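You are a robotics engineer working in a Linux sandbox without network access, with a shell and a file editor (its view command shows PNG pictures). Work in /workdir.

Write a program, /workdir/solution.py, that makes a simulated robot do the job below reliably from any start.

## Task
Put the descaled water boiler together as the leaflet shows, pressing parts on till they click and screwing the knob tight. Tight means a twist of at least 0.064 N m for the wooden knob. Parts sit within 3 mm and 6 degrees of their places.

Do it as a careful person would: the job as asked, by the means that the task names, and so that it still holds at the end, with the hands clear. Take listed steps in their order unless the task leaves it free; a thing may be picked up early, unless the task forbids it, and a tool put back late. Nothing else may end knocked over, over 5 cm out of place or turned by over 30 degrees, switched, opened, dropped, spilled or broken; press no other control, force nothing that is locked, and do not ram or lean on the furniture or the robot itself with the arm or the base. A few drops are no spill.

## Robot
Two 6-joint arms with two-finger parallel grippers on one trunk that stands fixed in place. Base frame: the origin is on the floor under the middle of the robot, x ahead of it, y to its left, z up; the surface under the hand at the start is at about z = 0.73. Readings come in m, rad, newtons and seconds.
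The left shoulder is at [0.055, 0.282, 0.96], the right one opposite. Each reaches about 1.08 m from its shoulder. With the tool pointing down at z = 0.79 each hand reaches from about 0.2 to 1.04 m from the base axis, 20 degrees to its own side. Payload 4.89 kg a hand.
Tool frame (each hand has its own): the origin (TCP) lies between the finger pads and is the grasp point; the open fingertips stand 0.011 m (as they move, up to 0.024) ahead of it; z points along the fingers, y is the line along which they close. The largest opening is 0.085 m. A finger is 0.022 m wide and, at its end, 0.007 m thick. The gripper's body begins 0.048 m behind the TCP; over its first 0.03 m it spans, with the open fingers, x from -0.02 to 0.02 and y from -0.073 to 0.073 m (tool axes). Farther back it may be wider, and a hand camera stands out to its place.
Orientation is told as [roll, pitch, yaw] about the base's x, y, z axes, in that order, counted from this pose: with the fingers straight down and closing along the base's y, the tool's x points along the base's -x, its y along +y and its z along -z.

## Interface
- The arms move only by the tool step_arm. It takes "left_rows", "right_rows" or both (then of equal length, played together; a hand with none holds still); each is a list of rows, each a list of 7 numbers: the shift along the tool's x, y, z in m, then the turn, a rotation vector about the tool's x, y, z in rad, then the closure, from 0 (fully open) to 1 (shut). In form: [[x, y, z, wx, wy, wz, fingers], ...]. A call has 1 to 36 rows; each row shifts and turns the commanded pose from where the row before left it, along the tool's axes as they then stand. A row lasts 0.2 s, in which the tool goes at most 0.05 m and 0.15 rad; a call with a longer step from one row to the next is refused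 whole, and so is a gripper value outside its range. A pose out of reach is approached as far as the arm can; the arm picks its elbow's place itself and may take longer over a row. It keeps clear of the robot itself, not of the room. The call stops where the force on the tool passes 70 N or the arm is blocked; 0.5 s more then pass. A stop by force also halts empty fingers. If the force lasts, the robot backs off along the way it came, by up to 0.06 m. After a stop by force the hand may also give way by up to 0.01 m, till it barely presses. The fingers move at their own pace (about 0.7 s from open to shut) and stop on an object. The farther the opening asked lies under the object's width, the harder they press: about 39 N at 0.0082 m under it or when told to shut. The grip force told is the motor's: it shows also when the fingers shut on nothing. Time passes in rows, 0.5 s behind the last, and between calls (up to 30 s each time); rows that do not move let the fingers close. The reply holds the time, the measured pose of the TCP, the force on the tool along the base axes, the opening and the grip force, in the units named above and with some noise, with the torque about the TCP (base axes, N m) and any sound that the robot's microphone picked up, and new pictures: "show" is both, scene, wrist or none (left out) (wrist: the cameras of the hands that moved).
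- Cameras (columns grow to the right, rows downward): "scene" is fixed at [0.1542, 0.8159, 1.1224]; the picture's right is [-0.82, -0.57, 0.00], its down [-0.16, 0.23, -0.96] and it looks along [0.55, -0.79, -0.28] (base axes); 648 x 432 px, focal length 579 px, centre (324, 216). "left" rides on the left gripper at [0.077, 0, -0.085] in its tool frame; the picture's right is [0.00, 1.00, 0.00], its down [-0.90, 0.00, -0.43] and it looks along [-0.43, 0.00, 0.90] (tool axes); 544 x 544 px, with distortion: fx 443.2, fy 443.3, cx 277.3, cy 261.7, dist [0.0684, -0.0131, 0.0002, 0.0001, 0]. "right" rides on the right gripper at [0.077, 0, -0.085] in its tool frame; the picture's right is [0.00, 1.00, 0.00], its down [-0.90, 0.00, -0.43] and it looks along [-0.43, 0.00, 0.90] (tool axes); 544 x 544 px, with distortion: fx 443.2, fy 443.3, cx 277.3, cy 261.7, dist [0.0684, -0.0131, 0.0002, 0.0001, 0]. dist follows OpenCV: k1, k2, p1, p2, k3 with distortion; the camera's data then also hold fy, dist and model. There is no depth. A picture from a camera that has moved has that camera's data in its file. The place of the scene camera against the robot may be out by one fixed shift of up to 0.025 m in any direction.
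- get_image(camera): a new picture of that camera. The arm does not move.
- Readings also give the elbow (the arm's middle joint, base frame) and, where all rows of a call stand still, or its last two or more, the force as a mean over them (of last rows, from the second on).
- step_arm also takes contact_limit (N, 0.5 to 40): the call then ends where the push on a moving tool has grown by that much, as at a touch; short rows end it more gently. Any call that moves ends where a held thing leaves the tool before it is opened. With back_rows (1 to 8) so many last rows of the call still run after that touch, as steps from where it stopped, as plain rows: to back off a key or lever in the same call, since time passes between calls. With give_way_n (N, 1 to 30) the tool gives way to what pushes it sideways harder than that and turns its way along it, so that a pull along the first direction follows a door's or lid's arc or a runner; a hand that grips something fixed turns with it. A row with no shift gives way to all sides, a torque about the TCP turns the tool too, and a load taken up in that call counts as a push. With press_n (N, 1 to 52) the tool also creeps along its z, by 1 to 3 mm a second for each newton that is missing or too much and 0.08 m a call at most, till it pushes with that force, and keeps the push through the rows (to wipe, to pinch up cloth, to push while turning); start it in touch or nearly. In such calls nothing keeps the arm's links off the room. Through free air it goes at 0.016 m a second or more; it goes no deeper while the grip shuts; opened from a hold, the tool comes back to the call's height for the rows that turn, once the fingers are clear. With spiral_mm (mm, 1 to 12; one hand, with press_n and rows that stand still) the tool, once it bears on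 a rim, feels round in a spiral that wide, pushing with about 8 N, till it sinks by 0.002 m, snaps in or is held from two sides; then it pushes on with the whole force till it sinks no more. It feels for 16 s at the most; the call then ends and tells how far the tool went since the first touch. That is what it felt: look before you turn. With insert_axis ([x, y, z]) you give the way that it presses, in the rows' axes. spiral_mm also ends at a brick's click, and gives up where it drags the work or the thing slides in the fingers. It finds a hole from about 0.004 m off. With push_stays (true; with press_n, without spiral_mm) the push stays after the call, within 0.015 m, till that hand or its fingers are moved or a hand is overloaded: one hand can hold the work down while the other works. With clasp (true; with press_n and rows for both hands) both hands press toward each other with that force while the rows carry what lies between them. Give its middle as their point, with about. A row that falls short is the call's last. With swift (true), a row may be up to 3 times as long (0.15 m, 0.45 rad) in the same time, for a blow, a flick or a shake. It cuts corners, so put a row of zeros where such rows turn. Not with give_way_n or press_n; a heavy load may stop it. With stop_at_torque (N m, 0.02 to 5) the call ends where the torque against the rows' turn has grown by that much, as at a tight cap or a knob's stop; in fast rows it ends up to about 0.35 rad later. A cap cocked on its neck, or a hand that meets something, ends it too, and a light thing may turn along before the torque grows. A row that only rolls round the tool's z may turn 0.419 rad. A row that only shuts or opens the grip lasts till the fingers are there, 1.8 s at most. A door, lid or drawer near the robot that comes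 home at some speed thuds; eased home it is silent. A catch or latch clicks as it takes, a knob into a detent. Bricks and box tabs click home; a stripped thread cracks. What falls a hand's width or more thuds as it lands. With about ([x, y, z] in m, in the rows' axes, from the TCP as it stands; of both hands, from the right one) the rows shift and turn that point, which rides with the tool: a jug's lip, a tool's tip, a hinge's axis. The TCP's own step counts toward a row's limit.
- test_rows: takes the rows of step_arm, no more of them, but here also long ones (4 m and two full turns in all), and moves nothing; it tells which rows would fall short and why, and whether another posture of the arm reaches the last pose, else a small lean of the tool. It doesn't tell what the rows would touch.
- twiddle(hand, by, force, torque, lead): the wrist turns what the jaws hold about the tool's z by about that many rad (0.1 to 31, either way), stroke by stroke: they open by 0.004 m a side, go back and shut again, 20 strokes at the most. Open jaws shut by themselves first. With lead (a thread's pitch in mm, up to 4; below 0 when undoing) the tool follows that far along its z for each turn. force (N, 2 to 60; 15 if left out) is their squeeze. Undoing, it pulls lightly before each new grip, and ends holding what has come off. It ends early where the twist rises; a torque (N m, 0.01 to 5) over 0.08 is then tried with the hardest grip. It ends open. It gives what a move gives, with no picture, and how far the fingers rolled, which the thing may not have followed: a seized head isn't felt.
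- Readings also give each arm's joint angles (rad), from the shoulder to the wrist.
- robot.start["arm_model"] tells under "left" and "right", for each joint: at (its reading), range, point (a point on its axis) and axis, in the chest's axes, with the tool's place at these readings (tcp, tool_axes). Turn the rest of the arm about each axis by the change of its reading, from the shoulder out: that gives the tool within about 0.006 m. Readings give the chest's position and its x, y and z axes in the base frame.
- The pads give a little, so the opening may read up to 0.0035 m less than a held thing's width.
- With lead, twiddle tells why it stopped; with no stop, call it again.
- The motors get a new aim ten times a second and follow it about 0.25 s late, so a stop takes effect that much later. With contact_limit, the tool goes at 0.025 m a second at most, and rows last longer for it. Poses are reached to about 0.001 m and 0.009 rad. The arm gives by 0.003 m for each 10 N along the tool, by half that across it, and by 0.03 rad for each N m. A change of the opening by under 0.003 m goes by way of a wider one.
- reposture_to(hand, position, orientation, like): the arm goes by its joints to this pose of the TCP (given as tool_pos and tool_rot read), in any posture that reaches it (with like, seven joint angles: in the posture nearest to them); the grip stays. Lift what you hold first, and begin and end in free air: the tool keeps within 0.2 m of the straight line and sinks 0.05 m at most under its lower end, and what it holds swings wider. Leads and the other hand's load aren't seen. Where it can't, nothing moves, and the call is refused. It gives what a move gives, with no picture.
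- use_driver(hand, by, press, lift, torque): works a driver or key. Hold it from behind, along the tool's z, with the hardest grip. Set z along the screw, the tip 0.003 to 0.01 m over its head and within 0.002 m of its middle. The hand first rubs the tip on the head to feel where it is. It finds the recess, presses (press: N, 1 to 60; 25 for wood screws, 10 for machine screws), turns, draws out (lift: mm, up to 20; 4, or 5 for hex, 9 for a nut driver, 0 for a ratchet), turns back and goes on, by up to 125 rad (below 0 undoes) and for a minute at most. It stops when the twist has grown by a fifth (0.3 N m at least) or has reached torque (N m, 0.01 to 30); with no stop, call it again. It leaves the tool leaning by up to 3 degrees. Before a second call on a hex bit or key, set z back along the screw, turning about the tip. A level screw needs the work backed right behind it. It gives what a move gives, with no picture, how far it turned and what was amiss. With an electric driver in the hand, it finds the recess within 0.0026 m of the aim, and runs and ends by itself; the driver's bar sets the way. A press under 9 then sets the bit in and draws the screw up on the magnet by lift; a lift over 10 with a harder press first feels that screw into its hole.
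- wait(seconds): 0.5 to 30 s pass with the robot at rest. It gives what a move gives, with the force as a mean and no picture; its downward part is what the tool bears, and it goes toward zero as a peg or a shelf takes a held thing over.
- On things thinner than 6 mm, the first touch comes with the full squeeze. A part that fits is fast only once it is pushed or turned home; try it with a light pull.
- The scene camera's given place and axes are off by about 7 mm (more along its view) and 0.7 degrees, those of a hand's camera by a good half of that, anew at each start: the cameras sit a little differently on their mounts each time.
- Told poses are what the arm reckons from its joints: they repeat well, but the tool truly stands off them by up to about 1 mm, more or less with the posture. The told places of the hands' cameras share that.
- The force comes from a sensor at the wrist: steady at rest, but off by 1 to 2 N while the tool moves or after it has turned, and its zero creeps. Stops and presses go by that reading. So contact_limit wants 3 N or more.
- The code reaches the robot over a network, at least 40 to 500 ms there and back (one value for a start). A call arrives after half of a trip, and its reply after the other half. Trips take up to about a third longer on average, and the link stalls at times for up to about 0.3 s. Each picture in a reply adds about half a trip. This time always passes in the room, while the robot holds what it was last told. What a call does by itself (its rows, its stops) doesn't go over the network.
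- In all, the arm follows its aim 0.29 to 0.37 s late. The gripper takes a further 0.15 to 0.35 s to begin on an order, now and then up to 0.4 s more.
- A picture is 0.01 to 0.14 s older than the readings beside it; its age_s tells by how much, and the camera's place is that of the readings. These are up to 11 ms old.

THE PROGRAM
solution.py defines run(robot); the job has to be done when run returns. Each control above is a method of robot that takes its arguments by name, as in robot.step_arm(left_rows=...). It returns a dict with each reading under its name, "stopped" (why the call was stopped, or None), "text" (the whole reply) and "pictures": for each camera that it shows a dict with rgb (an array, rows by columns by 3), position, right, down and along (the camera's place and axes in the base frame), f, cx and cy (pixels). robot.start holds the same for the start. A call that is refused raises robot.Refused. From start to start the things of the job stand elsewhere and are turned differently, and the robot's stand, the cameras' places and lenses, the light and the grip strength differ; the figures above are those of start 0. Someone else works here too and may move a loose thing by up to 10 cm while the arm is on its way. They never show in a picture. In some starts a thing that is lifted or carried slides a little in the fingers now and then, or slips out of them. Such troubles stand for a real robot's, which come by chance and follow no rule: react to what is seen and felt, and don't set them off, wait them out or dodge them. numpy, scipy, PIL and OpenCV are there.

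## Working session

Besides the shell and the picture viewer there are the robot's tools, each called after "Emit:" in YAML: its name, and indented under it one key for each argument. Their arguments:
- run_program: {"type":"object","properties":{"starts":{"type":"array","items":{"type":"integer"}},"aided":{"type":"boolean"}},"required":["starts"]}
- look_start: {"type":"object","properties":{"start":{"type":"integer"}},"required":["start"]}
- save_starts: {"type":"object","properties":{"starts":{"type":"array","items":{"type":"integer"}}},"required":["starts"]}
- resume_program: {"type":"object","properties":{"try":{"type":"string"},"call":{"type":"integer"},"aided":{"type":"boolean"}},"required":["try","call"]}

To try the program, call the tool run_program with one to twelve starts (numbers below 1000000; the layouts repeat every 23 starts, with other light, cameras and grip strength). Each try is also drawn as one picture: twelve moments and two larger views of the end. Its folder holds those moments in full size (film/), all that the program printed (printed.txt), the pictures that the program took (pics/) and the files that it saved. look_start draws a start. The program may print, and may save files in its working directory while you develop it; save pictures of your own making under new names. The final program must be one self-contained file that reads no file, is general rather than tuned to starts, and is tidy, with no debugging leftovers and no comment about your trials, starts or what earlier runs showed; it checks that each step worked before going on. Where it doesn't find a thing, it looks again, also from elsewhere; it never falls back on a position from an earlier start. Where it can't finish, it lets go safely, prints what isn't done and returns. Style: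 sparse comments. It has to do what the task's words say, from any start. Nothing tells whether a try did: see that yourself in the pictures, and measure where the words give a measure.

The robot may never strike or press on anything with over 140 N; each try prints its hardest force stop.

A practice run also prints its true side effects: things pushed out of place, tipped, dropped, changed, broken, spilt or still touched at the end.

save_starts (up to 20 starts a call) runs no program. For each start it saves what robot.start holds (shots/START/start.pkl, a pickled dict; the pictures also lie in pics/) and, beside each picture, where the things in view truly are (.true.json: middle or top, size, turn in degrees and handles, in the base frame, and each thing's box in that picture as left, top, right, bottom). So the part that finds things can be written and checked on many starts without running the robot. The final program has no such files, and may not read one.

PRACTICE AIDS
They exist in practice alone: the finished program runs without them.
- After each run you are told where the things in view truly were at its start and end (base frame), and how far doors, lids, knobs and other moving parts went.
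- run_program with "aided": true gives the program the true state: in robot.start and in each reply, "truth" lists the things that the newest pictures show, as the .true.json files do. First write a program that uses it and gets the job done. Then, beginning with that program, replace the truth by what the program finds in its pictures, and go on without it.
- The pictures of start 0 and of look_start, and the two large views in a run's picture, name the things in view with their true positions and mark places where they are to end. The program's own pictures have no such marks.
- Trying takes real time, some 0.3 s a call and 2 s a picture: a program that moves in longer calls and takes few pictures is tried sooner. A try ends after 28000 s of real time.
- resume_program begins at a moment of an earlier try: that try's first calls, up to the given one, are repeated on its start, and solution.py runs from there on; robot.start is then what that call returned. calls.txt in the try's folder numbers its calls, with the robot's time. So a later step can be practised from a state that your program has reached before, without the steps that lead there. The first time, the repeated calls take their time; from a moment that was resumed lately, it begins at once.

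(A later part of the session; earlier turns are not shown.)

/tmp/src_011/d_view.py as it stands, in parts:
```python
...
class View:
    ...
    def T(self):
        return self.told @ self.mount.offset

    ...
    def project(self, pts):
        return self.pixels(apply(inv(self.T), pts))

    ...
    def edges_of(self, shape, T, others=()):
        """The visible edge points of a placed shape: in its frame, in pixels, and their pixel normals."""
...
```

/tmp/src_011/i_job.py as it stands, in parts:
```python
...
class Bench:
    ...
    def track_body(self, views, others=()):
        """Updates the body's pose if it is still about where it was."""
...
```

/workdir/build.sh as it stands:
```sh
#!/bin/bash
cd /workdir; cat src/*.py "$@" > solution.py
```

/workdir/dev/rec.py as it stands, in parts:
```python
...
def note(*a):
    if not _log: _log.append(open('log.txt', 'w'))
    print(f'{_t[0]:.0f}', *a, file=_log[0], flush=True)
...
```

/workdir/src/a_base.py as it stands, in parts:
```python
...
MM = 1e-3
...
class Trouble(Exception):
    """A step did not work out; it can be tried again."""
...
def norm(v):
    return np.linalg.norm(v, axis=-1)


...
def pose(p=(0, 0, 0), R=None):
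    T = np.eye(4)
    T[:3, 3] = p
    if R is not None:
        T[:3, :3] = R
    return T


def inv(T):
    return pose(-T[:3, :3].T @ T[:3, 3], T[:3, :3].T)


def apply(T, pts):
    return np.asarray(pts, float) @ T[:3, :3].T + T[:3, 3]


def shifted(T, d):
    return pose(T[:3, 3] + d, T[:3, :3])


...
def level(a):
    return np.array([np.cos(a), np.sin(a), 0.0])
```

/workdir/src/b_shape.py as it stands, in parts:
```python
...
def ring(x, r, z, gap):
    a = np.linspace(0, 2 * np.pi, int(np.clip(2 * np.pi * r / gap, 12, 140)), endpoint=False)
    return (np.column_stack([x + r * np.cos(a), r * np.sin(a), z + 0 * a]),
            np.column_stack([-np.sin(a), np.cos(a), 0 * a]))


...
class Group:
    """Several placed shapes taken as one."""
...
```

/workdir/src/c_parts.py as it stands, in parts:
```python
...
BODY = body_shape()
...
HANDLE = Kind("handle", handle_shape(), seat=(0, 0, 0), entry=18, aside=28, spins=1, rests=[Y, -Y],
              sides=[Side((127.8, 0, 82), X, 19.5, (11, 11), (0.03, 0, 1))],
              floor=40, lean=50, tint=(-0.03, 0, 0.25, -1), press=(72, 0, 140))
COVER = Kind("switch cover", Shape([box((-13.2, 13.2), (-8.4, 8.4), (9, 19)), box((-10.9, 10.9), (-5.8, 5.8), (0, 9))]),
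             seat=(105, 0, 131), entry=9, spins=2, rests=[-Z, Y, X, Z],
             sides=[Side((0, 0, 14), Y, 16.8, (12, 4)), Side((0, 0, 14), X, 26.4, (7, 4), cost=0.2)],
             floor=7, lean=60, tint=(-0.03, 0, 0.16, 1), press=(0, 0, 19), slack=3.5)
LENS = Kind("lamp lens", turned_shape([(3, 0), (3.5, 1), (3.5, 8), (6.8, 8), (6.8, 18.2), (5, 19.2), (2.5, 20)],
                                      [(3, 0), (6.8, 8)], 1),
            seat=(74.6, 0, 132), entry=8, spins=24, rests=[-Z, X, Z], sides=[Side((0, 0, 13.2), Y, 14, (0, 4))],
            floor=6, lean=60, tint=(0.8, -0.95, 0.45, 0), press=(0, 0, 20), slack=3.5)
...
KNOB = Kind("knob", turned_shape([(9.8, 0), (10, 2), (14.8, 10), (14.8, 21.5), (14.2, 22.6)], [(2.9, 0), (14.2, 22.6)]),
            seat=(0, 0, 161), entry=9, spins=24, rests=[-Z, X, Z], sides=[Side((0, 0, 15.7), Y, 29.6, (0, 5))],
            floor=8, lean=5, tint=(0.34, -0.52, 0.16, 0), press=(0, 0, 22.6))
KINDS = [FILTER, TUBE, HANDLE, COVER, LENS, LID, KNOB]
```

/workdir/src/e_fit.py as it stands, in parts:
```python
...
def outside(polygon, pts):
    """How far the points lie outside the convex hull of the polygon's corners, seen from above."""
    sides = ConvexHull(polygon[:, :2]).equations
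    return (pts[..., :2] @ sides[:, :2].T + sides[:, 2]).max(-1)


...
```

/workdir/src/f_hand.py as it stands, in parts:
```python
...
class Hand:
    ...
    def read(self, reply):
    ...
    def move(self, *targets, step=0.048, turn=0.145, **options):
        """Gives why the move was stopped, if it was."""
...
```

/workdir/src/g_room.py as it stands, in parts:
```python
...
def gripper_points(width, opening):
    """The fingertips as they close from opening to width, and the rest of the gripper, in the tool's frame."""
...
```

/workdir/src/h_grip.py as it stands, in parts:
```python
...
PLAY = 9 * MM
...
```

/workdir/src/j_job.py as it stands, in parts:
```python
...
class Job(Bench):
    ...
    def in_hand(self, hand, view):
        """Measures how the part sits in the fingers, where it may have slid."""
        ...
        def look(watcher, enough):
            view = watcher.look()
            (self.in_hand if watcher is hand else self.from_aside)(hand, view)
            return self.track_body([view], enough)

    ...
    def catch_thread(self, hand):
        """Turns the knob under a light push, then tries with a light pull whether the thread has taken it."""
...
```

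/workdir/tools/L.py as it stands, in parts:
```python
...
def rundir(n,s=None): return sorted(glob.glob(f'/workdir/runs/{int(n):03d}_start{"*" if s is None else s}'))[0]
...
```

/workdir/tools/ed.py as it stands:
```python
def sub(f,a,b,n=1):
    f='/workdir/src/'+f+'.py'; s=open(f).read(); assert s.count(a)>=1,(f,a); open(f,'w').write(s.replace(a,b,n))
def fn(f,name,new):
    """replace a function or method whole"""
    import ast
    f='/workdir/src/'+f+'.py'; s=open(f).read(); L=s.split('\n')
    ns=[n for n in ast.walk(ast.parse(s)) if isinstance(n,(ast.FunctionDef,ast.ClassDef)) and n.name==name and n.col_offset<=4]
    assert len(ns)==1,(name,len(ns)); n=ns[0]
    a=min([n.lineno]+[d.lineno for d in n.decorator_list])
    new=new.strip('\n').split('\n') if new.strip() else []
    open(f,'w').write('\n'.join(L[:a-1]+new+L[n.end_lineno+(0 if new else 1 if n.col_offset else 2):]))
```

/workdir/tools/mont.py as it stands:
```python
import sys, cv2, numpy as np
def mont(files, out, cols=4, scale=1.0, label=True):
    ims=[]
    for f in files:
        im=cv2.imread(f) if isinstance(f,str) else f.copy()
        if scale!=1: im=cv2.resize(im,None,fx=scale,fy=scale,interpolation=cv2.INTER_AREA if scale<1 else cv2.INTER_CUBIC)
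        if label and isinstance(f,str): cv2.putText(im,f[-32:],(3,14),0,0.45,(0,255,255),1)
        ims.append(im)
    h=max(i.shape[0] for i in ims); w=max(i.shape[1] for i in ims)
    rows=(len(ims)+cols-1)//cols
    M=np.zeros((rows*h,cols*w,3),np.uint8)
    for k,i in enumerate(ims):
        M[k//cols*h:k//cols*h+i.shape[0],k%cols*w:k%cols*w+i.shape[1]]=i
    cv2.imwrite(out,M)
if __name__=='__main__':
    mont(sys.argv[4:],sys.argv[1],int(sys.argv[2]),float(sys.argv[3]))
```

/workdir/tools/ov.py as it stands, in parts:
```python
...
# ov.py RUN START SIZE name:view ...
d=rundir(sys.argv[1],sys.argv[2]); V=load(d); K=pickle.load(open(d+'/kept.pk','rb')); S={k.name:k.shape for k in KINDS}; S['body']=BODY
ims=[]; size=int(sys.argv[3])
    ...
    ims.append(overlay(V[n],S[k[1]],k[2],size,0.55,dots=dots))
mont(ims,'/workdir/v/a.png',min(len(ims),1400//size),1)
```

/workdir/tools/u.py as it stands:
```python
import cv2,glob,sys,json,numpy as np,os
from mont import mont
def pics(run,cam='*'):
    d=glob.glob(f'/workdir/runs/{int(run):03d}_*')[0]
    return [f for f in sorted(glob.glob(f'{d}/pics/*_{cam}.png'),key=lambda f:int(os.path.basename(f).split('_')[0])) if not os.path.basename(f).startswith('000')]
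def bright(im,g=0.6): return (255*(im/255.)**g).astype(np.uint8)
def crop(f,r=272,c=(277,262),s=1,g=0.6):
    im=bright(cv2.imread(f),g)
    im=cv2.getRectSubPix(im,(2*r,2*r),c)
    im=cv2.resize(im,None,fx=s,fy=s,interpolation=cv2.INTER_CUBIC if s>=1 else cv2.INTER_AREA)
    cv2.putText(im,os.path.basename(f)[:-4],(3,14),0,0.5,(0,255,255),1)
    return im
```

```bash
cd /workdir && cat dev/e6.py dev/e7.py dev/e8.py; ls runs/013_start1 | grep -v "^v[0-9]" ; head -c 1500 runs/013_start1/calls.txt; ./lg 13 1 244 258; ./lg 13 1 400 430
```

```text
def run(robot):
    L, R = hands = [Hand(robot, s) for s in ('left', 'right')]
    for h in hands: calibrate([h.look(robot.start['pictures'][h.side])], None, (30, 20, 12, 8, 5, 3, 2))
    t = truths(robot)
    boards = [(S, pose([*t[nm]['centre'][:2], TABLE], rot(Z * (t[nm]['yaw'] + 90) * DEG))) for nm, S in zip(('boiler lid board', 'boiler handle board'), BOARDS)]
    done = []; cal = set()
    for h, kind in ((L, FILTER), (L, TUBE), (R, HANDLE), (R, COVER), (R, LENS), (L, LID), (L, KNOB)):
        print('=====', kind.name)
        park(hands[h is L], [])
        B = see_body(h, truths(robot)['water boiler body'], [], h not in cal); cal.add(h)
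        things = boards + [(BULK, B)] + [(k.shape, B @ k.seat) for k in done]
        if kind is FILTER:
            things.append((TUBE.shape, pose([*t['steam tube']['centre'][:2], BOARD_TOP])))
        goal, say = offer(robot, h, kind, B, things)
        if kind is FILTER:
            h.move(shifted(h.T, 0.002 * Z)); h.fingers(0.046); rep(h); h.move(h.T @ pose((0, 0, -0.05))); h.look(); print(truths(robot).get(NM[kind]))
            h.fingers(0)
            P = B @ pose([-0.034, 0, 0.1276 + finger_tip(0)], DOWN)
            if not h.arm.reaches(P): P = P @ pose(R=rot(Z * np.pi))
            go(h, shifted(P, 0.045 * Z), [])
            def say(tag): rep(h, f'{tag} over {(h.T[2, 3] - P[2, 3]) / MM:.1f}')
            h.move(shifted(P, -0.01 * Z), contact_limit=4, step=0.002); say('touch')
            shove(robot, h, kind, say); h.move(shifted(h.T, 0.06 * Z))
        elif kind is KNOB:
            for i in range(3):
                h.read(robot.twiddle(hand=h.side, by=20, lead=0.8, force=30, torque=0.15)); say('twiddle'); print(h.reply['text'][-500:])
                print(truths(robot).get(NM[kind]))
            h.move(shifted(h.T, 0.06 * Z))
        else:
            shove(robot, h, kind, say); letgo(h)
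        done.append(kind)
def run(robot):
    h = Hand(robot, 'left'); out = open('log.txt', 'w')
    C = [h.T.copy()]
    def cmd(T, tag, n=1, **kw):
        M = h.T; h.T = C[0]; t0 = h.reply['time_s']
        rows = h.rows([T], step=kw.pop('step', 0.048), still=kw.pop('still', 0)); h.send(rows, **kw); C[0] = T
        print(tag, 'err', ((h.T - T)[:3, 3] / MM).round(1), (1000 * rotvec(h.T @ inv(T))).round(0), 'dt', round(h.reply['time_s'] - t0, 1), h.force, file=out, flush=True)
    P = down([0.64, 0.15, 0.98])
    cmd(P, 'go'); cmd(P, 'still'); cmd(P, 'still')
    for i in (1, 2, 3, 4, 3, 2, 1, 0): cmd(shifted(P, X * i * 0.0004), f'x{i}')
    for i in (1, 2, 3, 4, 3, 2, 1, 0): cmd(shifted(P, Y * i * 0.0004), f'y{i}')
    for i in (1, 2, 3, 2, 1, 0): cmd(turned(P, Y * i * 0.003, P[:3, 3]), f'ry{i}')
    for d in (X, -X, Y, -Y, Z, -Z):
        cmd(shifted(P, d * 0.03), 'out'); cmd(P, f'back from {d}')
    for kw in (dict(step=0.002), dict(step=0.002, contact_limit=4), dict(contact_limit=4), dict(step=0.005, still=3)):
        cmd(shifted(P, Z * 0.03), 'up')
        for k in (0.02, 0.01, 0): cmd(shifted(P, Z * k), f'down {kw}', **dict(kw))
    for a in (1.5, -1.5, 0): cmd(down(P[:3, 3], a), f'roll {a}'); cmd(C[0], 'still')

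def after(job, hand, kind):
    if kind is FILTER:
        g = job.ground()
        tool = min((job.body @ pose((-0.034, 0, 0.1276 + finger_tip(0.0)), rot(Z * a) @ DOWN) for a in (0, np.pi)), key=lambda T: strain(hand.arm, T, g))
        hand.move(shifted(tool, 0.003 * Z), contact_limit=4)
        note('HARD')
        for i in range(6):
            hand.move(*[hand.T] * 10, press_n=(10, 20, 30, 40, 48, 52)[i])
        hand.aim = hand.T
        hand.move(shifted(tool, 0.04 * Z))
        note('HARD END', hand.sounds)
calls.txt
film
film.png
kept.pk
log.txt
pics
printed.txt
solution.py
1 2.1 s step_arm
2 2.3 s get_image
3 2.4 s get_image
4 4.5 s step_arm
5 4.6 s get_image
6 4.8 s get_image
7 6.7 s step_arm
8 6.8 s get_image
9 7.0 s get_image
10 8.8 s step_arm
11 8.9 s get_image
12 9.1 s get_image
13 11.9 s step_arm
14 12.0 s get_image
15 12.2 s get_image
16 15.1 s step_arm
17 15.2 s get_image
18 15.3 s get_image
19 48.1 s step_arm
20 52.1 s step_arm
21 52.2 s get_image
22 55.9 s step_arm
23 56.0 s get_image
24 62.5 s step_arm
25 62.6 s get_image
26 68.6 s step_arm
27 73.8 s step_arm
28 73.9 s get_image
29 78.2 s step_arm
30 78.3 s get_image
31 85.4 s step_arm
32 85.5 s get_image
33 88.8 s step_arm
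34 88.9 s get_image
35 93.2 s step_arm
36 93.3 s get_image
37 99.0 s step_arm
38 99.1 s get_image
39 101.2 s step_arm
40 102.8 s step_arm
41 104.2 s step_arm
42 110.3 s step_arm
43 110.4 s get_image
44 113.2 s step_arm
45 113.4 s get_image
46 114.5 s step_arm
47 118.8 s step_arm
48 120.2 s step_arm
49 121.6 s step_arm
50 127.7 s step_arm
51 127.8 s get_image
52 129.7 s step_arm
53 133.2 s step_arm
54 135.9 s step_arm
55 138.7 s step_arm
56 142.7 s step_arm
57 143.7 s step_arm
58 146.0 s step_arm
59 148.8 s step_arm
60 151.6 s step_arm
61 154.4 s step_arm
62 157.2 s step_arm
63 160.0 s step_arm
64 162.8 s step_arm
65 163.8 s step_arm
66 166.1 s step_arm
67 166.2 s get_image
68 170.5 s step_arm
69 170.6 s get_image
70 174.6 s step_arm
71 174.7 s get_image
72 176.8 s step_arm
73 178.4 s step_arm
74 179.8 s step_arm
75 183.5 s step_arm
76 183.6 s get_image
77 189.3 s 245    mv l 21  [0.6445 0.0239 1.0021] err [ 0.1  0.1 -0.2] 2 F [-0.  1. -3.] gap 84.9  
245 aside 35 0.64 [0.7 0.7 0.7] [ 0.1 -0.8  0. ] TRUTH [ 1.3  0.3 -0.9] tilt 0.5/0
245 body 35 0.68 [0.1 0.1] -0.0
247    mv r 2 4 [ 0.6321 -0.0946  0.8456] err [-0.6 -0.4 -0.3] 3 F [ 1.  0. -1.] gap 19.6  
247 aside 36 0.64 [0.1 0.1 0.2] [-0. -0. -0.] TRUTH [ 1.1  0.4 -0.5] tilt 0.2/0
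247 body 36 0.7 [-0.1 -0.3] 0.0
249    mv r 1  [ 0.633  -0.0951  0.8446] err [ 0.3 -0.4 -0. ] 4 F [ 0.  0. -1.] gap 19.6  
252    mv r 25 6 [ 0.6332 -0.0955  0.8371] err [ 0.5 -0.8 12. ] 2 F [ 1. -1. -1.] gap 19.6 row 13 (right hand): the force on the tool changed by as mu
252 probe 0 0 over 13.0 short -10.0 [ 0.5 -0.8] 
253    mv r 1  [ 0.634  -0.0942  0.8451] err [0.1 0.5 0.5] 4 F [ 0. -0. -1.] gap 19.6  
256    mv r 25 6 [ 0.634  -0.0945  0.8393] err [ 0.1  0.2 14.2] 10 F [0. 1. 2.] gap 19.6 row 12 (right hand): the force on the tool changed by as much
256 probe 1.2 0.0 over 15.2 short -10.0 [1.3 0.2] 
257    mv r 1  [ 0.6333 -0.093   0.8449] err [0.  0.7 0.3] 2 F [ 0.  0. -1.] gap 19.1  
401    mv r 25 6 [ 0.631  -0.0954  0.839 ] err [ 0.4  0.3 14.8] 1 F [1. 0. 1.] gap 19.1 row 12 (right hand): the force on the tool changed by as much 
401 probe 1.2 4.2 over 15.8 short -10.0 [-0.2 -0.7] 
402    mv r 1  [ 0.6324 -0.0949  0.8432] err [ 0.6  0.8 -0.5] 6 F [-0.  0. -1.] gap 19.1  
408    mv r 25 6 [ 0.6316 -0.0952  0.8259] err [-0.2  0.5  1.7] 7 F [ 3. -1.  1.] gap 19.1  
408 probe 1.2 5.2 over 2.7 short -10.0 [ 0.4 -0.5] 
409    mv r 1  [ 0.6316 -0.0953  0.8259] err [-0.1  0.2  1. ] 7 F [ 0. -0. -0.] gap 28.3  
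411    mv r 3  [ 0.6071 -0.0934  0.8506] err [0.  0.6 0.4] 4 F [ 0. -0.  0.] gap 28.3  
415    mv l 18  [0.4009 0.5405 1.0779] err [ 0.9  0.5 -2.1] 5 F [-0.  0. -2.] gap 85.1  
416    mv l 1 6 [0.3999 0.5402 1.0806] err [-0.1  0.2  0.6] 6 F [-0. -0.  0.] gap 85.1  
420    mv r 17  [ 0.6501 -0.0377  0.9383] err [0.6 1.1 0.7] 2 F [-0. -1.  1.] gap 28.3  
420 body 44 0.66 [-0.6 -1.3] 0.4
420 sits 44 0.59 [ 0.2  0.  -2.5]
422    mv r 1  [ 0.6501 -0.0378  0.9382] err [0.3 0.6 0.3] 1 F [-0. -1.  1.] gap 0.0  
425    mv r 1 4 [ 0.649  -0.0407  0.8997] err [-0.4 -0.6  0.1] 1 F [-0. -0.  0.] gap 0.0  
428    mv r 10 10 [ 0.649  -0.0408  0.8939] err [-0.2 -0.4  5.3] 3 F [ 0. -0.  0.] gap 0.0 row 10 (right hand): the force on the tool changed by as mu
428 push 10 -0.7 snap
429    mv r 1  [ 0.6491 -0.0406  0.9338] err [-0.  -0.1 -0.1] 2 F [-0.  0. -0.] gap 0.0  
```

```bash
cd /workdir && cat >> dev/rec.py <<'EOF'
import io, base64, zlib
_calls = [0]
class Counted:
    def __init__(self, robot): self._r = robot
    def __getattr__(self, name):
        a = getattr(self._r, name)
        if name in ('start', 'Refused'): return a
        def call(**kw):
            _calls[0] += 1
            return a(**kw)
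        return call
def _globals(): return {k: v for k, v in globals().items() if isinstance(v, (Kind, Shape)) or (isinstance(v, type) and v.__module__ == __name__)}
def mark(job, tag, *extra):
    ids = {id(v): k for k, v in _globals().items()}; ids[id(job.robot)] = 'robot'; ids[id(job.views)] = 'views'
    for h in job.hands: ids[id(h.reply)] = 'reply'
    with open(f'state_{_calls[0]:03d}_{tag}.pk', 'wb') as f:
        p = pickle.Pickler(f); p.persistent_id = lambda o: ids.get(id(o)); p.dump((job, extra))
def unmark(robot, text):
    g = dict(_globals(), robot=Counted(robot), views=[], reply=robot.start)
    u = pickle.Unpickler(io.BytesIO(zlib.decompress(base64.b64decode(text)))); u.persistent_load = g.__getitem__
    return u.load()
_run, _attempt, _insert = run, Job.attempt, Job.insert
def run(robot): _run(Counted(robot))
def attempt(self, kind):
    mark(self, 'attempt_' + kind.name.split()[-1], kind); return _attempt(self, kind)
def insert(self, hand, seat):
    mark(self, 'insert_' + hand.load.kind.name.split()[-1], hand, seat); return _insert(self, hand, seat)
Job.attempt, Job.insert = attempt, insert
EOF
cat > res.sh <<'EOF'
#!/bin/bash
# res.sh RUN START CALL experiment.py : builds a solution that goes on from a marked state
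cd /workdir; f=$(ls $(printf "runs/%03d_start%s/state_%03d_" $1 $2 $3)*.pk | head -1); echo $f
python3 -c "
import sys,base64,zlib
print('STATE =', repr(base64.b64encode(zlib.compress(open('$f','rb').read())).decode())); print('_calls[0] =', $3)" > /tmp/state.py
./build.sh dev/rec.py /tmp/state.py $4
EOF
chmod +x res.sh
cd tools && python3 - <<'EOF'
from ed import *
fn('h_grip','stop_short','''
def stop_short(kind, tool, width):
    """How far above its seat the part has to stay for the opening gripper, given in the body's frame, to keep clear."""
    pts = apply(tool, np.vstack(gripper_points(width, width + PLAY)))
    tops = 0.141 * (norm(pts[:, :2]) < 0.06 if kind is HANDLE else norm(pts[:, :2]) > 0.047)
    if kind is LENS:
        tops[outside(apply(COVER.seat, COVER.shape.corners), pts) < 4 * MM] = 0.152
    return max((tops - pts[:, 2]).max(), -0.01)
''')
fn('j_job','insert','''
    def insert(self, hand, seat):
        """Feels for the opening and lets the part in as far as the fingers allow; tells if they allow all of it."""
        load, kind = hand.load, hand.load.kind
        tool = self.body @ seat @ inv(load.held)
        short = stop_short(kind, seat @ inv(load.held), load.width)
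        for r, a in [(0, 0)] + [(r, a) for r, n in ((1.2, 6), (2.4, 10)) for a in np.arange(n) * 2 * np.pi / n]:
            aside = r * MM * level(a)
            hand.move(shifted(tool, aside + (kind.entry + 2.5 * MM) * Z))
            hand.move(shifted(tool, aside + max(short, MM) * Z), step=0.8 * MM, contact_limit=3 if kind is KNOB else 6)
            over = hand.T[2, 3] - tool[2, 3]
            note('probe', r, round(a, 1), 'over', round(over / MM, 1), 'short', round(short / MM, 1), ((hand.T - tool)[:2, 3] / MM).round(1), hand.sounds)  #DEV
            if kind is not KNOB and hand.stopped and over > max(kind.entry - 8 * MM, kind.entry / 2):
                hand.move(hand.aim, press_n=10, spiral_mm=2.5, insert_axis=(-hand.aim[2, :3]).tolist())
                over = hand.T[2, 3] - tool[2, 3]
                note('spiral', round(over / MM, 1), ((hand.T - tool)[:2, 3] / MM).round(1), hand.sounds, hand.reply['text'][-600:])  #DEV
            if self.catch_thread(hand) if kind is KNOB else over < max(kind.entry - 8 * MM, kind.entry / 2, short + MM):
                return short < 0
        raise Trouble(f"the {kind.name} does not go in")
''')
EOF
cd .. && ./build.sh dev/rec.py
```

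```text
(no output)
```

Emit:
run_program:
  starts: [1,7,9,14]
  aided: true

```text
start 1: the program ran to its end; ended at 584 s after 187 calls; force stops 0; side effects: none; picture: runs/014_start1/film.png
truly, at the start (base frame, m): water boiler body middle [0.654, 0.031, 0.8], turned -94.0 degrees; scale filter middle [0.6, 0.22, 0.742], turned 104.0 degrees; steam tube middle [0.533, 0.206, 0.789], turned -89.0 degrees; water boiler handle middle [0.587, -0.19, 0.75], turned -89.0 degrees; switch cover middle [0.477, -0.376, 0.747], turned 77.0 degrees; lamp lens middle [0.692, -0.214, 0.748], turned -58.0 degrees; water boiler lid middle [0.701, 0.371, 0.756], turned -99.0 degrees; wooden knob middle [0.569, 0.352, 0.749], turned 146.0 degrees; boiler lid board middle [0.602, 0.297, 0.744], turned -89.0 degrees; boiler handle board middle [0.604, -0.242, 0.738], turned -89.0 degrees; cup middle [0.864, -0.117, 0.767], turned -86.0 degrees; saucer middle [0.863, -0.1, 0.741], turned -90.0 degrees
truly, at the end (base frame, m): water boiler body middle [0.656, 0.032, 0.8], turned -115.0 degrees; water boiler handle middle [0.614, -0.057, 0.807], turned -116.0 degrees; switch cover middle [0.611, -0.063, 0.872], turned 65.0 degrees; lamp lens middle [0.624, -0.035, 0.872], turned 10.0 degrees; water boiler lid middle [0.657, 0.033, 0.882], turned -169.0 degrees; wooden knob middle [0.657, 0.033, 0.903], turned 96.0 degrees
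truly, parts that move: kettle lid turns from 0 (shut) to 82 (open) degrees: -0 at the start, -0 to -0 on the way, -0 at the end; kettle switch turns from 0 (shut) to 14 (open) degrees: 0 at the start, 0 to 0 on the way, 0 at the end
fitted 7 pics 59 cpu 55

start 7: the program ran to its end; ended at 536 s after 200 calls; force stops 0; side effects: none; picture: runs/014_start7/film.png
truly, at the start (base frame, m): water boiler body middle [0.686, 0.029, 0.8], turned -76.0 degrees; scale filter middle [0.728, 0.143, 0.739], turned 94.0 degrees; steam tube middle [0.635, 0.21, 0.789], turned -90.0 degrees; water boiler handle middle [0.689, -0.188, 0.75], turned -90.0 degrees; switch cover middle [0.698, -0.308, 0.747], turned 162.0 degrees; lamp lens middle [0.849, -0.358, 0.74], turned 8.0 degrees; water boiler lid middle [0.592, 0.401, 0.756], turned 125.0 degrees; wooden knob middle [0.781, 0.246, 0.749], turned -145.0 degrees; boiler lid board middle [0.705, 0.3, 0.744], turned -90.0 degrees; boiler handle board middle [0.705, -0.24, 0.738], turned -90.0 degrees
truly, at the end (base frame, m): water boiler body middle [0.644, -0.012, 0.8], turned 177.0 degrees; scale filter middle [0.676, -0.014, 0.825], turned 177.0 degrees; steam tube middle [0.616, -0.01, 0.805], turned -94.0 degrees; water boiler handle middle [0.546, -0.007, 0.807], turned 178.0 degrees; switch cover middle [0.54, -0.006, 0.872], turned 177.0 degrees; lamp lens middle [0.588, -0.017, 0.872], turned 21.0 degrees; water boiler lid middle [0.592, 0.401, 0.756], turned 125.0 degrees; wooden knob middle [0.781, 0.246, 0.749], turned -145.0 degrees
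giving up: the lamp lens did not go home
fitted 4 pics 59 cpu 47

start 9: the program ran to its end; ended at 486 s after 188 calls; force stops 0; side effects: none; picture: runs/014_start9/film.png
truly, at the start (base frame, m): water boiler body middle [0.617, 0.072, 0.8], turned -84.0 degrees; scale filter middle [0.593, 0.21, 0.742], turned 11.0 degrees; steam tube middle [0.476, 0.251, 0.789], turned -87.0 degrees; water boiler handle middle [0.54, -0.155, 0.75], turned -95.0 degrees; switch cover middle [0.401, -0.047, 0.743], turned -12.0 degrees; lamp lens middle [0.64, -0.146, 0.748], turned 41.0 degrees; water boiler lid middle [0.565, 0.42, 0.756], turned -91.0 degrees; wooden knob middle [0.533, 0.271, 0.749], turned 81.0 degrees; boiler lid board middle [0.541, 0.345, 0.744], turned -87.0 degrees; boiler handle board middle [0.551, -0.208, 0.738], turned -95.0 degrees; cup middle [0.814, -0.067, 0.767], turned -86.0 degrees; saucer middle [0.813, -0.05, 0.741], turned -90.0 degrees; silver sachet middle [0.787, 0.098, 0.733]
truly, at the end (base frame, m): water boiler body middle [0.617, 0.072, 0.8], turned -84.0 degrees; scale filter middle [0.614, 0.104, 0.825], turned -84.0 degrees; steam tube middle [0.62, 0.043, 0.805], turned -170.0 degrees; water boiler handle middle [0.628, -0.026, 0.807], turned -84.0 degrees; switch cover middle [0.401, -0.047, 0.743], turned -12.0 degrees; lamp lens middle [0.64, -0.146, 0.748], turned 41.0 degrees; water boiler lid middle [0.565, 0.42, 0.756], turned -91.0 degrees; wooden knob middle [0.533, 0.271, 0.749], turned 81.0 degrees; boiler lid board middle [0.541, 0.345, 0.744], turned -87.0 degrees
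truly, parts that move: kettle lid turns from 0 (shut) to 82 (open) degrees: -0 at the start, -0 to -0 on the way, -0 at the end; kettle switch turns from 0 (shut) to 14 (open) degrees: 0 at the start, 0 to 0 on the way, 0 at the end
trying again: the body is not to be seen
trying again: the body is not to be seen
trying again: the body is not to be seen
trying again: the body is not to be seen
giving up: too many tries
fitted 3 pics 86 cpu 105

start 14: the program ran to its end; ended at 487 s after 167 calls; force stops 0; side effects: none; picture: runs/014_start14/film.png
truly, at the start (base frame, m): water boiler body middle [0.593, 0.071, 0.8], turned -86.0 degrees; scale filter middle [0.515, 0.292, 0.742], turned 179.0 degrees; steam tube middle [0.517, 0.245, 0.789], turned -94.0 degrees; water boiler handle middle [0.546, -0.148, 0.75], turned -82.0 degrees; switch cover middle [0.55, -0.256, 0.747], turned 33.0 degrees; lamp lens middle [0.693, -0.251, 0.748], turned -136.0 degrees; water boiler lid middle [0.682, 0.332, 0.756], turned 33.0 degrees; wooden knob middle [0.404, 0.326, 0.741], turned -82.0 degrees; kettle lid middle [0.94, -0.256, 0.924], turned to -0.0 degrees (shut 0.0, open 82.0); boiler handle board middle [0.568, -0.198, 0.738], turned -82.0 degrees; cup middle [0.814, -0.067, 0.767], turned -86.0 degrees; electric kettle middle [0.935, -0.29, 0.831], turned -99.0 degrees; boiler lid board middle [0.594, 0.329, 0.744], turned -94.0 degrees; saucer middle [0.813, -0.05, 0.741], turned -90.0 degrees; silver sachet middle [0.787, 0.098, 0.733]; matt spoon middle [1.048, -0.052, 0.805], turned -35.0 degrees
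truly, at the end (base frame, m): water boiler body middle [0.604, 0.057, 0.8], turned -101.0 degrees; scale filter middle [0.611, 0.088, 0.825], turned -101.0 degrees; steam tube middle [0.599, 0.029, 0.805], turned 164.0 degrees; water boiler handle middle [0.585, -0.04, 0.807], turned -102.0 degrees; switch cover middle [0.584, -0.046, 0.872], turned 79.0 degrees; lamp lens middle [0.596, 0.002, 0.872], turned -38.0 degrees; water boiler lid middle [0.682, 0.332, 0.756], turned 33.0 degrees; wooden knob middle [0.404, 0.326, 0.741], turned -82.0 degrees; boiler lid board middle [0.594, 0.329, 0.744], turned -94.0 degrees
truly, parts that move: kettle lid turns from 0 (shut) to 82 (open) degrees: -0 at the start, -0 to -0 on the way, -0 at the end; kettle switch turns from 0 (shut) to 14 (open) degrees: 0 at the start, 0 to 0 on the way, 0 at the end
giving up: the lamp lens did not go home
fitted 4 pics 51 cpu 72
```

```bash
cd /workdir && for s in 1 7 9 14; do echo == $s; W=520 ./lg 14 $s | grep -A1 "probe\|spiral\|push\|thread\|twiddle\|sits\|arrange" | grep -v "^--\|close\|in hand\| body " | cut -c1-330; done | head -150
```

```text
== 1
120 probe 0 0 over 35.6 short 35.3 [-0.2  0.6] 
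129 sits 25 0.63 [ 0.  -0.1  0.8]
138 push 10 -0.3 
140 push 22 -0.3 
144 push 38 -0.4 
177 probe 0 0 over 0.7 short -4.4 [0.2 0.1] snap
231 probe 0 0 over 13.5 short -10.0 [ 0.4 -0.3] 
234 spiral -1.0 [ 0.  -1.1] snap n force: [-0.6, -2.11, 2.35]
right_ft_torque: [-0.12, 0.09, 0.0]
271 probe 0 0 over 1.5 short 1.7 [ 0.9 -0.3] 
277 sits 42 0.57 [ 0.1 -0.1  0.9]
284 push 10 0.4 snap
315 probe 0 0 over 1.3 short 0.8 [-0.4 -0.9] 
319 sits 48 0.43 [ 0.1  0.  -0.3]
326 push 10 -0.9 snap
363 probe 0 0 over 1.2 short -10.0 [ 0.2 -0.2] 
365 push 10 1.1 
368 push 22 0.0 snap
399 probe 0 0 over 7.0 short -10.0 [-0.7  0.6] 
406 thread 2.5 stopped in row 7 (left hand): the force on the tool changed by as much as was asked; the commanded pose now lies on the row's line, as far along as the tool got [ 1.3  0.1 -0.3]
406 twiddle [  2.3843   0.2947 199.3016]  15.708 
406 twiddle [  2.0843   0.3947 197.8016]  15.708 
406 twiddle [  1.9843   0.2947 198.2016] the twist at the wrist rose to the torque asked for 3.578 
== 7
86 arrange right [0.6867 0.0308 0.73  ] -76.4 [0.6584 0.0025 0.73  ] -166.4 0.23
209 probe 0 0 over 33.8 short 34.6 [-0.4 -0.2] 
214 sits 34 0.67 [ 0.1 -0.2  0.3]
222 push 10 -0.3 
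225 push 22 -0.2 
229 push 38 -0.2 
268 probe 0 0 over 2.1 short -3.5 [-0. -0.] 
270 push 10 1.2 snap
329 probe 0 0 over 1.8 short -10.0 [-0. -1.] 
341 sits 46 0.61 [-1.2 -0.9  1.9]
348 push 10 -0.3 snap
378 probe 0 0 over 6.3 short 1.2 [-0.5  0.1] 
381 spiral 0.1 [-1.2  0.1]  right_mean force: [-3.57, -1.25, 5.46]
right_ft_torque: [-0.02, -0.05, -0.02]
388 sits 52 0.53 [ 0.1  0.1 -1. ]
394 push 10 0.9 snap
428 probe 0 0 over 8.0 short 1.1 [0.3 0.2] 
446 spiral 7.8 [0.1 2. ]  3551]
right_tool_pos: [0.588, -0.0108, 0.9023]
449 probe 1.2 0.0 over 7.9 short 1.1 [1.2 0.3] 
466 spiral 7.8 [0.9 2.1]  , 1.3551]
right_tool_pos: [0.5888, -0.0107, 0.9023]
469 probe 1.2 1.0 over 8.0 short 1.1 [0.3 1. ] 
487 spiral 7.8 [1.  2.1]  .312, 1.3551]
right_tool_pos: [0.5889, -0.0107, 0.9023]
489 probe 1.2 2.1 over 8.0 short 1.1 [ 0.4 -0.2] 
507 spiral 7.1 [ 2.6 -0.7]  , 1.3551]
right_tool_pos: [0.5905, -0.0135, 0.9016]
510 probe 1.2 3.1 over 7.6 short 1.1 [-1.8 -0.2] 
518 spiral 0.1 [ 1.3 -4.2]  .2]
right_mean force: [0.08, -0.09, 7.67]
522 sits 58 0.34 [-0.1  0.1  4.5]
530 push 10 -6.4 
531 LOST the lamp lens did not go home
== 9
140 probe 0 0 over 34.0 short 35.1 [-0.5  0.6] 
146 sits 25 0.63 [0.  0.2 0.2]
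155 push 10 -0.1 
158 push 22 -0.1 
162 push 38 0.0 
200 probe 0 0 over 1.7 short -4.7 [-0.1  0.1] 
203 push 10 0.7 snap
264 probe 0 0 over 1.1 short -10.0 [-0.1  0.2] 
277 sits 37 0.69 [ 0.2  0.1 -2.9]
285 push 10 -0.1 snap
== 14
122 probe 0 0 over 48.8 short 36.4 [0.1 0.1] 
127 spiral 36.1 [-0.8  1. ]  -0.5]
right_mean force: [-0.74, 0.63, -0.63]
136 sits 25 0.59 [-0.   0.  -0.2]
145 push 10 -0.5 
147 push 22 -0.5 
151 push 38 -0.6 
186 probe 0 0 over 0.5 short -4.9 [-0.3 -0.1] snap
238 probe 0 0 over 15.5 short -10.0 [-0.3 -0.3] 
241 spiral 0.7 [-0.1 -0.6] snap [0.4, -1.57, 2.24]
right_ft_torque: [-0.15, 0.01, -0.01]
296 probe 0 0 over 3.3 short 2.4 [ 0.  -0.6] 
303 sits 44 0.52 [ 0.1 -0.   0.2]
310 push 10 0.9 snap
342 probe 0 0 over 7.9 short 1.3 [0.4 0.3] 
359 spiral 7.5 [-1.1  1.2]  ]
right_tool_pos: [0.5953, -0.0001, 0.9018]
362 probe 1.2 0.0 over 7.9 short 1.3 [0.5 0.5] 
379 spiral 7.6 [2.4 0.7]  .3562]
right_tool_pos: [0.5988, -0.0006, 0.9019]
382 probe 1.2 1.0 over 7.9 short 1.3 [0.3 0.2] 
399 spiral 7.5 [-0.4  1.5]  562]
right_tool_pos: [0.596, 0.0002, 0.9018]
402 probe 1.2 2.1 over 7.8 short 1.3 [-0.4  1.3] 
420 spiral 7.4 [1.  1.7]  , 1.3562]
right_tool_pos: [0.5974, 0.0004, 0.9017]
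423 probe 1.2 3.1 over 8.0 short 1.3 [-1.  -0.6] 
440 spiral 7.5 [-2.3  0.4]   1.3562]
right_tool_pos: [0.5941, -0.0009, 0.9018]
443 probe 1.2 4.2 over 7.6 short 1.3 [-0.3 -1.2] 
461 spiral 0.3 [-1.2  2.3]   2.8]
right_mean force: [-0.14, 0.28, 8.2]
466 sits 50 0.14 [-0.   0.   3.4]
473 push 10 -2.9 
476 push 22 -2.9 
480 push 38 -12.5 
481 LOST the lamp lens did not go home
```

```bash
cd /workdir && ls runs/014_start14/ runs/014_start7 runs/014_start1 | grep insert; grep -A14 "^359 spiral" runs/014_start14/log.txt | cut -c1-300 | head -20; ./lg 14 14 318 362
cat > dev/e9.py <<'EOF'
def run(robot):
    job, (hand, seat) = unmark(robot, STATE)
    load, kind = hand.load, hand.load.kind
    for off, kw in (((0, 0), dict(press_n=3, spiral_mm=2.5)), ((2, 0), dict(press_n=3, spiral_mm=3)), ((-2, 0), dict(press_n=3, spiral_mm=3)), ((0, 2), dict(press_n=2, spiral_mm=3)), ((0, -2), dict(press_n=2, spiral_mm=3))):
        tool = job.body @ seat @ inv(load.held)
        aside = np.array([*off, 0]) * MM
        hand.move(shifted(tool, aside + (kind.entry + 2.5 * MM) * Z))
        hand.move(shifted(tool, aside + 4 * MM * Z), step=0.8 * MM, contact_limit=4)
        note('probe', off, ((hand.T - tool)[:3, 3] / MM).round(1), hand.sounds)
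        if hand.stopped:
            hand.move(hand.aim, insert_axis=(-hand.aim[2, :3]).tolist(), **kw)
            note('spiral', kw, ((hand.T - tool)[:3, 3] / MM).round(1), hand.sounds, hand.stopped, [l for l in hand.reply['text'].split('\n') if not l.startswith(('left', 'right', 'chest', 'time'))])
        if 'snap' in hand.sounds: break
        hand.move(shifted(hand.T, (tool[2, 3] + kind.entry + 4 * MM - hand.T[2, 3]) * Z))
        v = hand.look(); job.in_hand(hand, v); job.track_body([v], 0.2)
EOF

```

```text
state_045_insert_filter.pk
state_070_insert_tube.pk
state_091_insert_handle.pk
state_110_insert_cover.pk
state_133_insert_lens.pk
state_158_insert_lid.pk
state_177_insert_knob.pk
state_045_insert_filter.pk
state_071_insert_tube.pk
state_092_insert_handle.pk
state_115_insert_cover.pk
state_138_insert_lens.pk
state_080_insert_filter.pk
state_106_insert_tube.pk
state_128_insert_handle.pk
state_152_insert_cover.pk
state_176_insert_lens.pk
359 spiral 7.5 [-1.1  1.2]  ]
right_tool_pos: [0.5953, -0.0001, 0.9018]
right_tool_rot: [-0.002, 0.011, 1.616]
right_wrist_force: [-1.5, -1.3, 8.2]
right_mean force: [-0.08, 0.22, 7.47]
right_ft_torque: [-0.08, 0.07, -0.01]
right_finger_gap: 0.0135
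right_finger_force: 42.5
right_joint angles: [0.469, 0.545, 0.0, 1.503, 2.044, 1.58, -1.147]
right_elbow: [0.253, -0.3139, 1.3241]
right joints allow a turn about the tool's z of: [4.189, -1.745]
the right tool went since the first touch: [-0.0016, 0.0011, -0.0002]
chest position: [-0.0002, -0.0001, 0.9599]
chest axes: [[1.0, 0.0, 0.0002], [0.0, 1.0, 0.0], [-0.0002, 0.0, 1.0]]
360    mv r 1  [ 0.5965 -0.001   0.902 ] err [-1.1  0.3 -2.8] 7 F [-0.  1.  3.] gap 13.5  
319    mv r 14  [ 0.6926 -0.25    0.8096] err [ 0.1  0.3 -0.2] 5 F [ 0. -0.  0.] gap 85.3  
319 close lamp lens 45 [(0.79, 1.0), (0.74, 1.0), (0.42, -1.0), (0.39, -0.0)] 1 [ 0.6935 -0.2504  0.7385] -0.0 TRUTH [0.5 0.6 0.5] tilt 0.0/0
319 direct lamp lens 0.07
319 plan ('right', array([ 0. ,  0. , 32.2]), array([ 0.,  0., -1.]), array([-0.,  0., -1.]), array([-1.,  0.,  0.]))
326    mv r 22  [ 0.6926 -0.2502  0.8   ] err [-0.9  0.2 -0.7] 2 F [-1. -1.  2.] gap 23.1  
326 hover 47 0.68 [-0.4  0.3]
328    mv r 2 5 [ 0.6919 -0.2498  0.7704] err [-1.1  0.2 -0.3] 2 F [-0.  0.  0.] gap 23.1  
330    mv r 1  [ 0.6918 -0.2498  0.7704] err [-0.8  0.1 -0.2] 1 F [0. 0. 0.] gap 13.5  
331    mv r 3  [ 0.692  -0.2498  0.8054] err [-0.3  0.1 -0.1] 2 F [-0.  0. -1.] gap 13.5  
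335    mv r 16  [ 0.5961 -0.002   0.9319] err [-0.8 -0.5 -0.1] 6 F [ 2.  1. -1.] gap 13.5  
335 in hand 48 0.49 [ 0.7 -0.4  0.2] [ 0.  -0.1  0. ] TRUTH [ 0.5 -0.5  0.8] tilt 0.3/0
335 body 48 0.53 [ 0.5 -0.2] -0.2
338    mv r 2 4 [ 0.5952 -0.0009  0.9055] err [-1.5  0.1 -0.7] 4 F [ 1. -0.  0.] gap 13.5  
338 in hand 49 0.56 [-0.4  0.1  0.1] [-0.  -0.2 -0. ] TRUTH [0.5 1.  0.3] tilt 0.4/0
338 body 49 0.51 [-0.5  0.1] 0.1
339    mv r 1  [ 0.5968 -0.0012  0.9044] err [ 0.4  0.1 -0.4] 3 F [ 0. -0.  0.] gap 13.5  
342    mv r 12 6 [ 0.5968 -0.001   0.9022] err [0.4 0.3 6.6] 3 F [0. 0. 2.] gap 13.5 row 9 (right hand): the force on the tool changed by as much as  
342 probe 0 0 over 7.9 short 1.3 [0.4 0.3] 
359    mv r 1  [ 0.5953 -0.0001  0.9018] err [-1.3  1.  -0.4] 13 F [-2. -1.  8.] gap 13.5  
359 spiral 7.5 [-1.1  1.2]  ]
360    mv r 1  [ 0.5965 -0.001   0.902 ] err [-1.1  0.3 -2.8] 7 F [-0.  1.  3.] gap 13.5  
362    mv r 9 6 [ 0.5969 -0.0008  0.9022] err [-0.7  0.5  6.6] 5 F [-0.  0.  2.] gap 13.5 row 5 (right hand): the force on the tool changed by as much
362 probe 1.2 0.0 over 7.9 short 1.3 [0.5 0.5] 
```

```bash
cd /workdir/tools && cat ov.py; cat > t9.py <<'EOF'
from L import *
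ims=[]
for run,s,names in ((14,14,(48,49)),(14,7,(56,57)),(14,1,(46,47))):
    d=rundir(run,s); V=load(d); K=pickle.load(open(d+'/kept.pk','rb'))
    for n in names:
        v=V[n]; B=[k for k in K if k[0]==n and k[1]=='body'][0]; Lk=[k for k in K if k[0]==n and k[1]=='lamp lens'][0]
        v.mount.offset=B[3]
        hole=apply(B[2],ring(0.0746,0.004,0.14,0.001)[0]); uv=v.project(hole); c=uv.mean(0); r=75; size=420; sc=size/2/r
        M=np.array([[sc,0,size/2-sc*c[0]],[0,sc,size/2-sc*c[1]]])
        im=cv2.warpAffine(bright(v.rgb[...,::-1],0.5),M,(size,size),flags=cv2.INTER_CUBIC)
        whole=Group([(BODY,pose())]+[(k.shape,k.seat) for k in KINDS[:4]])
        for p in v.edges_of(whole,B[2],[(LENS.shape,Lk[2])])[1]: cv2.circle(im,tuple(np.int32((M@[*p,1])*16)),14,(0,255,0),-1,cv2.LINE_AA,4)
        for p in v.edges_of(LENS.shape,Lk[2])[1]: cv2.circle(im,tuple(np.int32((M@[*p,1])*16)),14,(255,0,0),-1,cv2.LINE_AA,4)
        ims.append(im)
cv2.imwrite('/workdir/v/a.png',np.vstack([np.hstack(ims[0::2]),np.hstack(ims[1::2])]))
EOF
python3 t9.py
```

```text
from L import *
# ov.py RUN START SIZE name:view ...
d=rundir(sys.argv[1],sys.argv[2]); V=load(d); K=pickle.load(open(d+'/kept.pk','rb')); S={k.name:k.shape for k in KINDS}; S['body']=BODY
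ims=[]; size=int(sys.argv[3])
for a in sys.argv[4:]:
    nm,n=a.split(':'); dots=not n.endswith('-'); n=int(n.rstrip('-'))
    k=[k for k in K if k[0]==n and nm in k[1]][-1]; V[n].mount.offset=k[3]
    ims.append(overlay(V[n],S[k[1]],k[2],size,0.55,dots=dots))
mont(ims,'/workdir/v/a.png',min(len(ims),1400//size),1)
```

View /workdir/v/a.png

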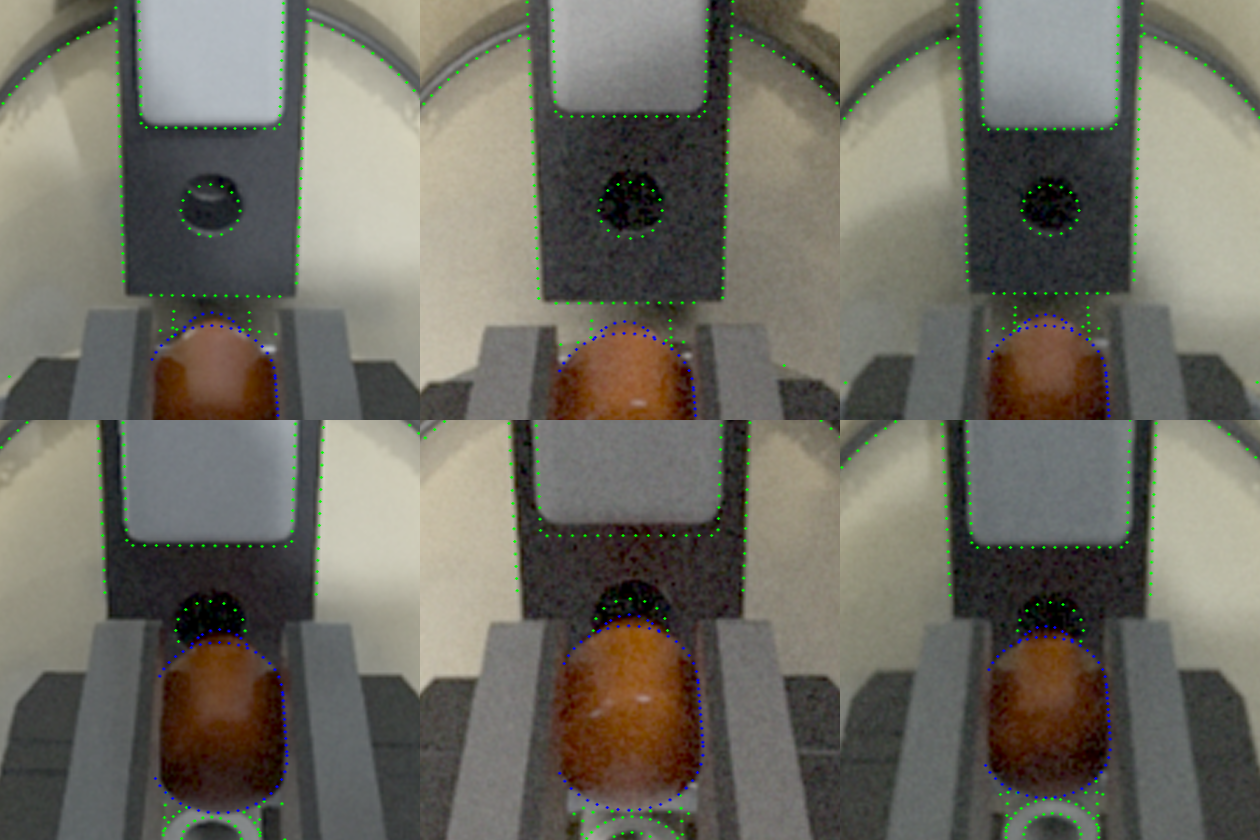

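```bash
cd /workdir && sed -i 's/74\.6/75.7/g' src/c_parts.py && sed -i 's/    load, kind = hand.load, hand.load.kind/    load, kind = hand.load, hand.load.kind; seat[:3, 3] = kind.seat[:3, 3]/; s/^        if .snap. in hand.sounds: break/        if "snap" in hand.sounds: break\n        hand.aim = shifted(hand.T, -0.3 * MM * hand.force[2] * Z)/' dev/e9.py && ./res.sh 14 14 138 dev/e9.py
```

```text
runs/014_start14/state_138_insert_lens.pk
```

Emit:
resume_program:
  try: "014_start14"
  call: 138
  aided: true

```text
start 14: the program ran to its end; ended at 351 s after 7 calls; force stops 0; side effects: kt handle is still touched; kt lens is still touched; picture: runs/015_start14/film.png
truly, at the start (base frame, m): water boiler body middle [0.593, 0.071, 0.8], turned -86.0 degrees; scale filter middle [0.515, 0.292, 0.742], turned 179.0 degrees; steam tube middle [0.517, 0.245, 0.789], turned -94.0 degrees; water boiler handle middle [0.546, -0.148, 0.75], turned -82.0 degrees; switch cover middle [0.55, -0.256, 0.747], turned 33.0 degrees; lamp lens middle [0.693, -0.251, 0.748], turned -136.0 degrees; water boiler lid middle [0.682, 0.332, 0.756], turned 33.0 degrees; wooden knob middle [0.404, 0.326, 0.741], turned -82.0 degrees; kettle lid middle [0.94, -0.256, 0.924], turned to -0.0 degrees (shut 0.0, open 82.0); boiler handle board middle [0.568, -0.198, 0.738], turned -82.0 degrees; cup middle [0.814, -0.067, 0.767], turned -86.0 degrees; electric kettle middle [0.935, -0.29, 0.831], turned -99.0 degrees; boiler lid board middle [0.594, 0.329, 0.744], turned -94.0 degrees; saucer middle [0.813, -0.05, 0.741], turned -90.0 degrees; silver sachet middle [0.787, 0.098, 0.733]; matt spoon middle [1.048, -0.052, 0.805], turned -35.0 degrees
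truly, at the end (base frame, m): water boiler body middle [0.592, 0.071, 0.8], turned -86.0 degrees; scale filter middle [0.591, 0.104, 0.825], turned -86.0 degrees; steam tube middle [0.594, 0.043, 0.805], turned 179.0 degrees; water boiler handle middle [0.599, -0.027, 0.807], turned -87.0 degrees; switch cover middle [0.599, -0.033, 0.872], turned 94.0 degrees; lamp lens middle [0.597, -0.003, 0.872], turned -42.0 degrees; water boiler lid middle [0.682, 0.332, 0.756], turned 33.0 degrees; wooden knob middle [0.404, 0.326, 0.741], turned -82.0 degrees; boiler handle board middle [0.568, -0.198, 0.738], turned -82.0 degrees; cup middle [0.814, -0.067, 0.767], turned -86.0 degrees; silver sachet middle [0.787, 0.098, 0.733]; saucer middle [0.813, -0.05, 0.741], turned -90.0 degrees; serving board middle [0.615, 0.063, 0.55], turned -90.0 degrees; boiler lid board middle [0.594, 0.329, 0.744], turned -94.0 degrees; kettle lid middle [0.94, -0.256, 0.924], turned to -0.0 degrees (shut 0.0, open 82.0); electric kettle middle [0.935, -0.29, 0.831], turned -99.0 degrees
truly, parts that move: kettle lid turns from 0 (shut) to 82 (open) degrees: -0 at the start, -0 to -0 on the way, -0 at the end
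```

```bash
cd /workdir && W=400 ./lg 15 14 0 1000
```

```text
339    mv r 1  [ 0.5967 -0.0025  0.9045] err [ 0.3 -0.1 -0.3] 4 F [-0.  0. -0.] gap 13.5  
342    mv r 8 4 [ 0.5968 -0.0027  0.8976] err [ 0.4 -0.3 -0.7] 4 F [-0. -0.  0.] gap 13.5  
342 probe (0, 0) [ 0.4 -0.3  3.3] 
342    mv r 1  [ 0.5969 -0.0029  0.9065] err [ 0.1 -0.2  0.2] 1 F [ 0. -0. -1.] gap 13.5  
342 in hand 0 0.55 [-0.   0.   0.1] [-0.  -0.1 -0. ] TRUTH [ 0.  -0.1  0.2] tilt 0.3/0
342 body 0 0.5 [ 0.4 -0.1] -0.1
344    mv r 1  [ 0.5984 -0.0023  0.905 ] err [-0.4  0.2  0.2] 9 F [-0.  0. -1.] gap 13.5  
346    mv r 9 4 [ 0.5986 -0.0025  0.9025] err [-0.2 -0.   4.2] 10 F [-1. -1.  1.] gap 13.5 row 9 (right hand): the force on the tool changed by as much as  
346 probe (2, 0) [ 1.8 -0.   8.2] 
351    mv r 1  [ 0.5973 -0.0032  0.8944] err [-1.4 -0.8 -8.1] 5 F [-1.  0.  2.] gap 13.5 row 1 (right hand): it sank and bears again, or is held from two snap
351 spiral {'press_n': 3, 'spiral_mm': 3} [ 0.5 -0.7  0.1] snap stopped in row 1 (right hand): it sank and bears again, or is held from two sides; the commanded pose is now the measured one ['the right tool went since the first touch: [-0.0015, -0.0008, -0.0075]', 'heard: snap', 'stopped in row 1 (right hand): it sank and bears again, or is held from two sides; the commanded pose is now the measur
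```

```bash
cd /workdir && python3 - <<'EOF'
import re
s=open('dev/e9.py').read()
s=re.sub(r'for off, kw in .*','for off, kw in (((4.5, 0), dict(press_n=3, spiral_mm=2)), ((-4.5, 0), dict(press_n=3, spiral_mm=2)), ((0, 2), dict(press_n=3, spiral_mm=3)), ((-1.5, -1.5), dict(press_n=3, spiral_mm=3)), ((1.5, -1.5), dict(press_n=3, spiral_mm=3))):',s)
open('dev/e9.py','w').write(s)
EOF
./res.sh 14 14 138 dev/e9.py
```

```text
runs/014_start14/state_138_insert_lens.pk
```

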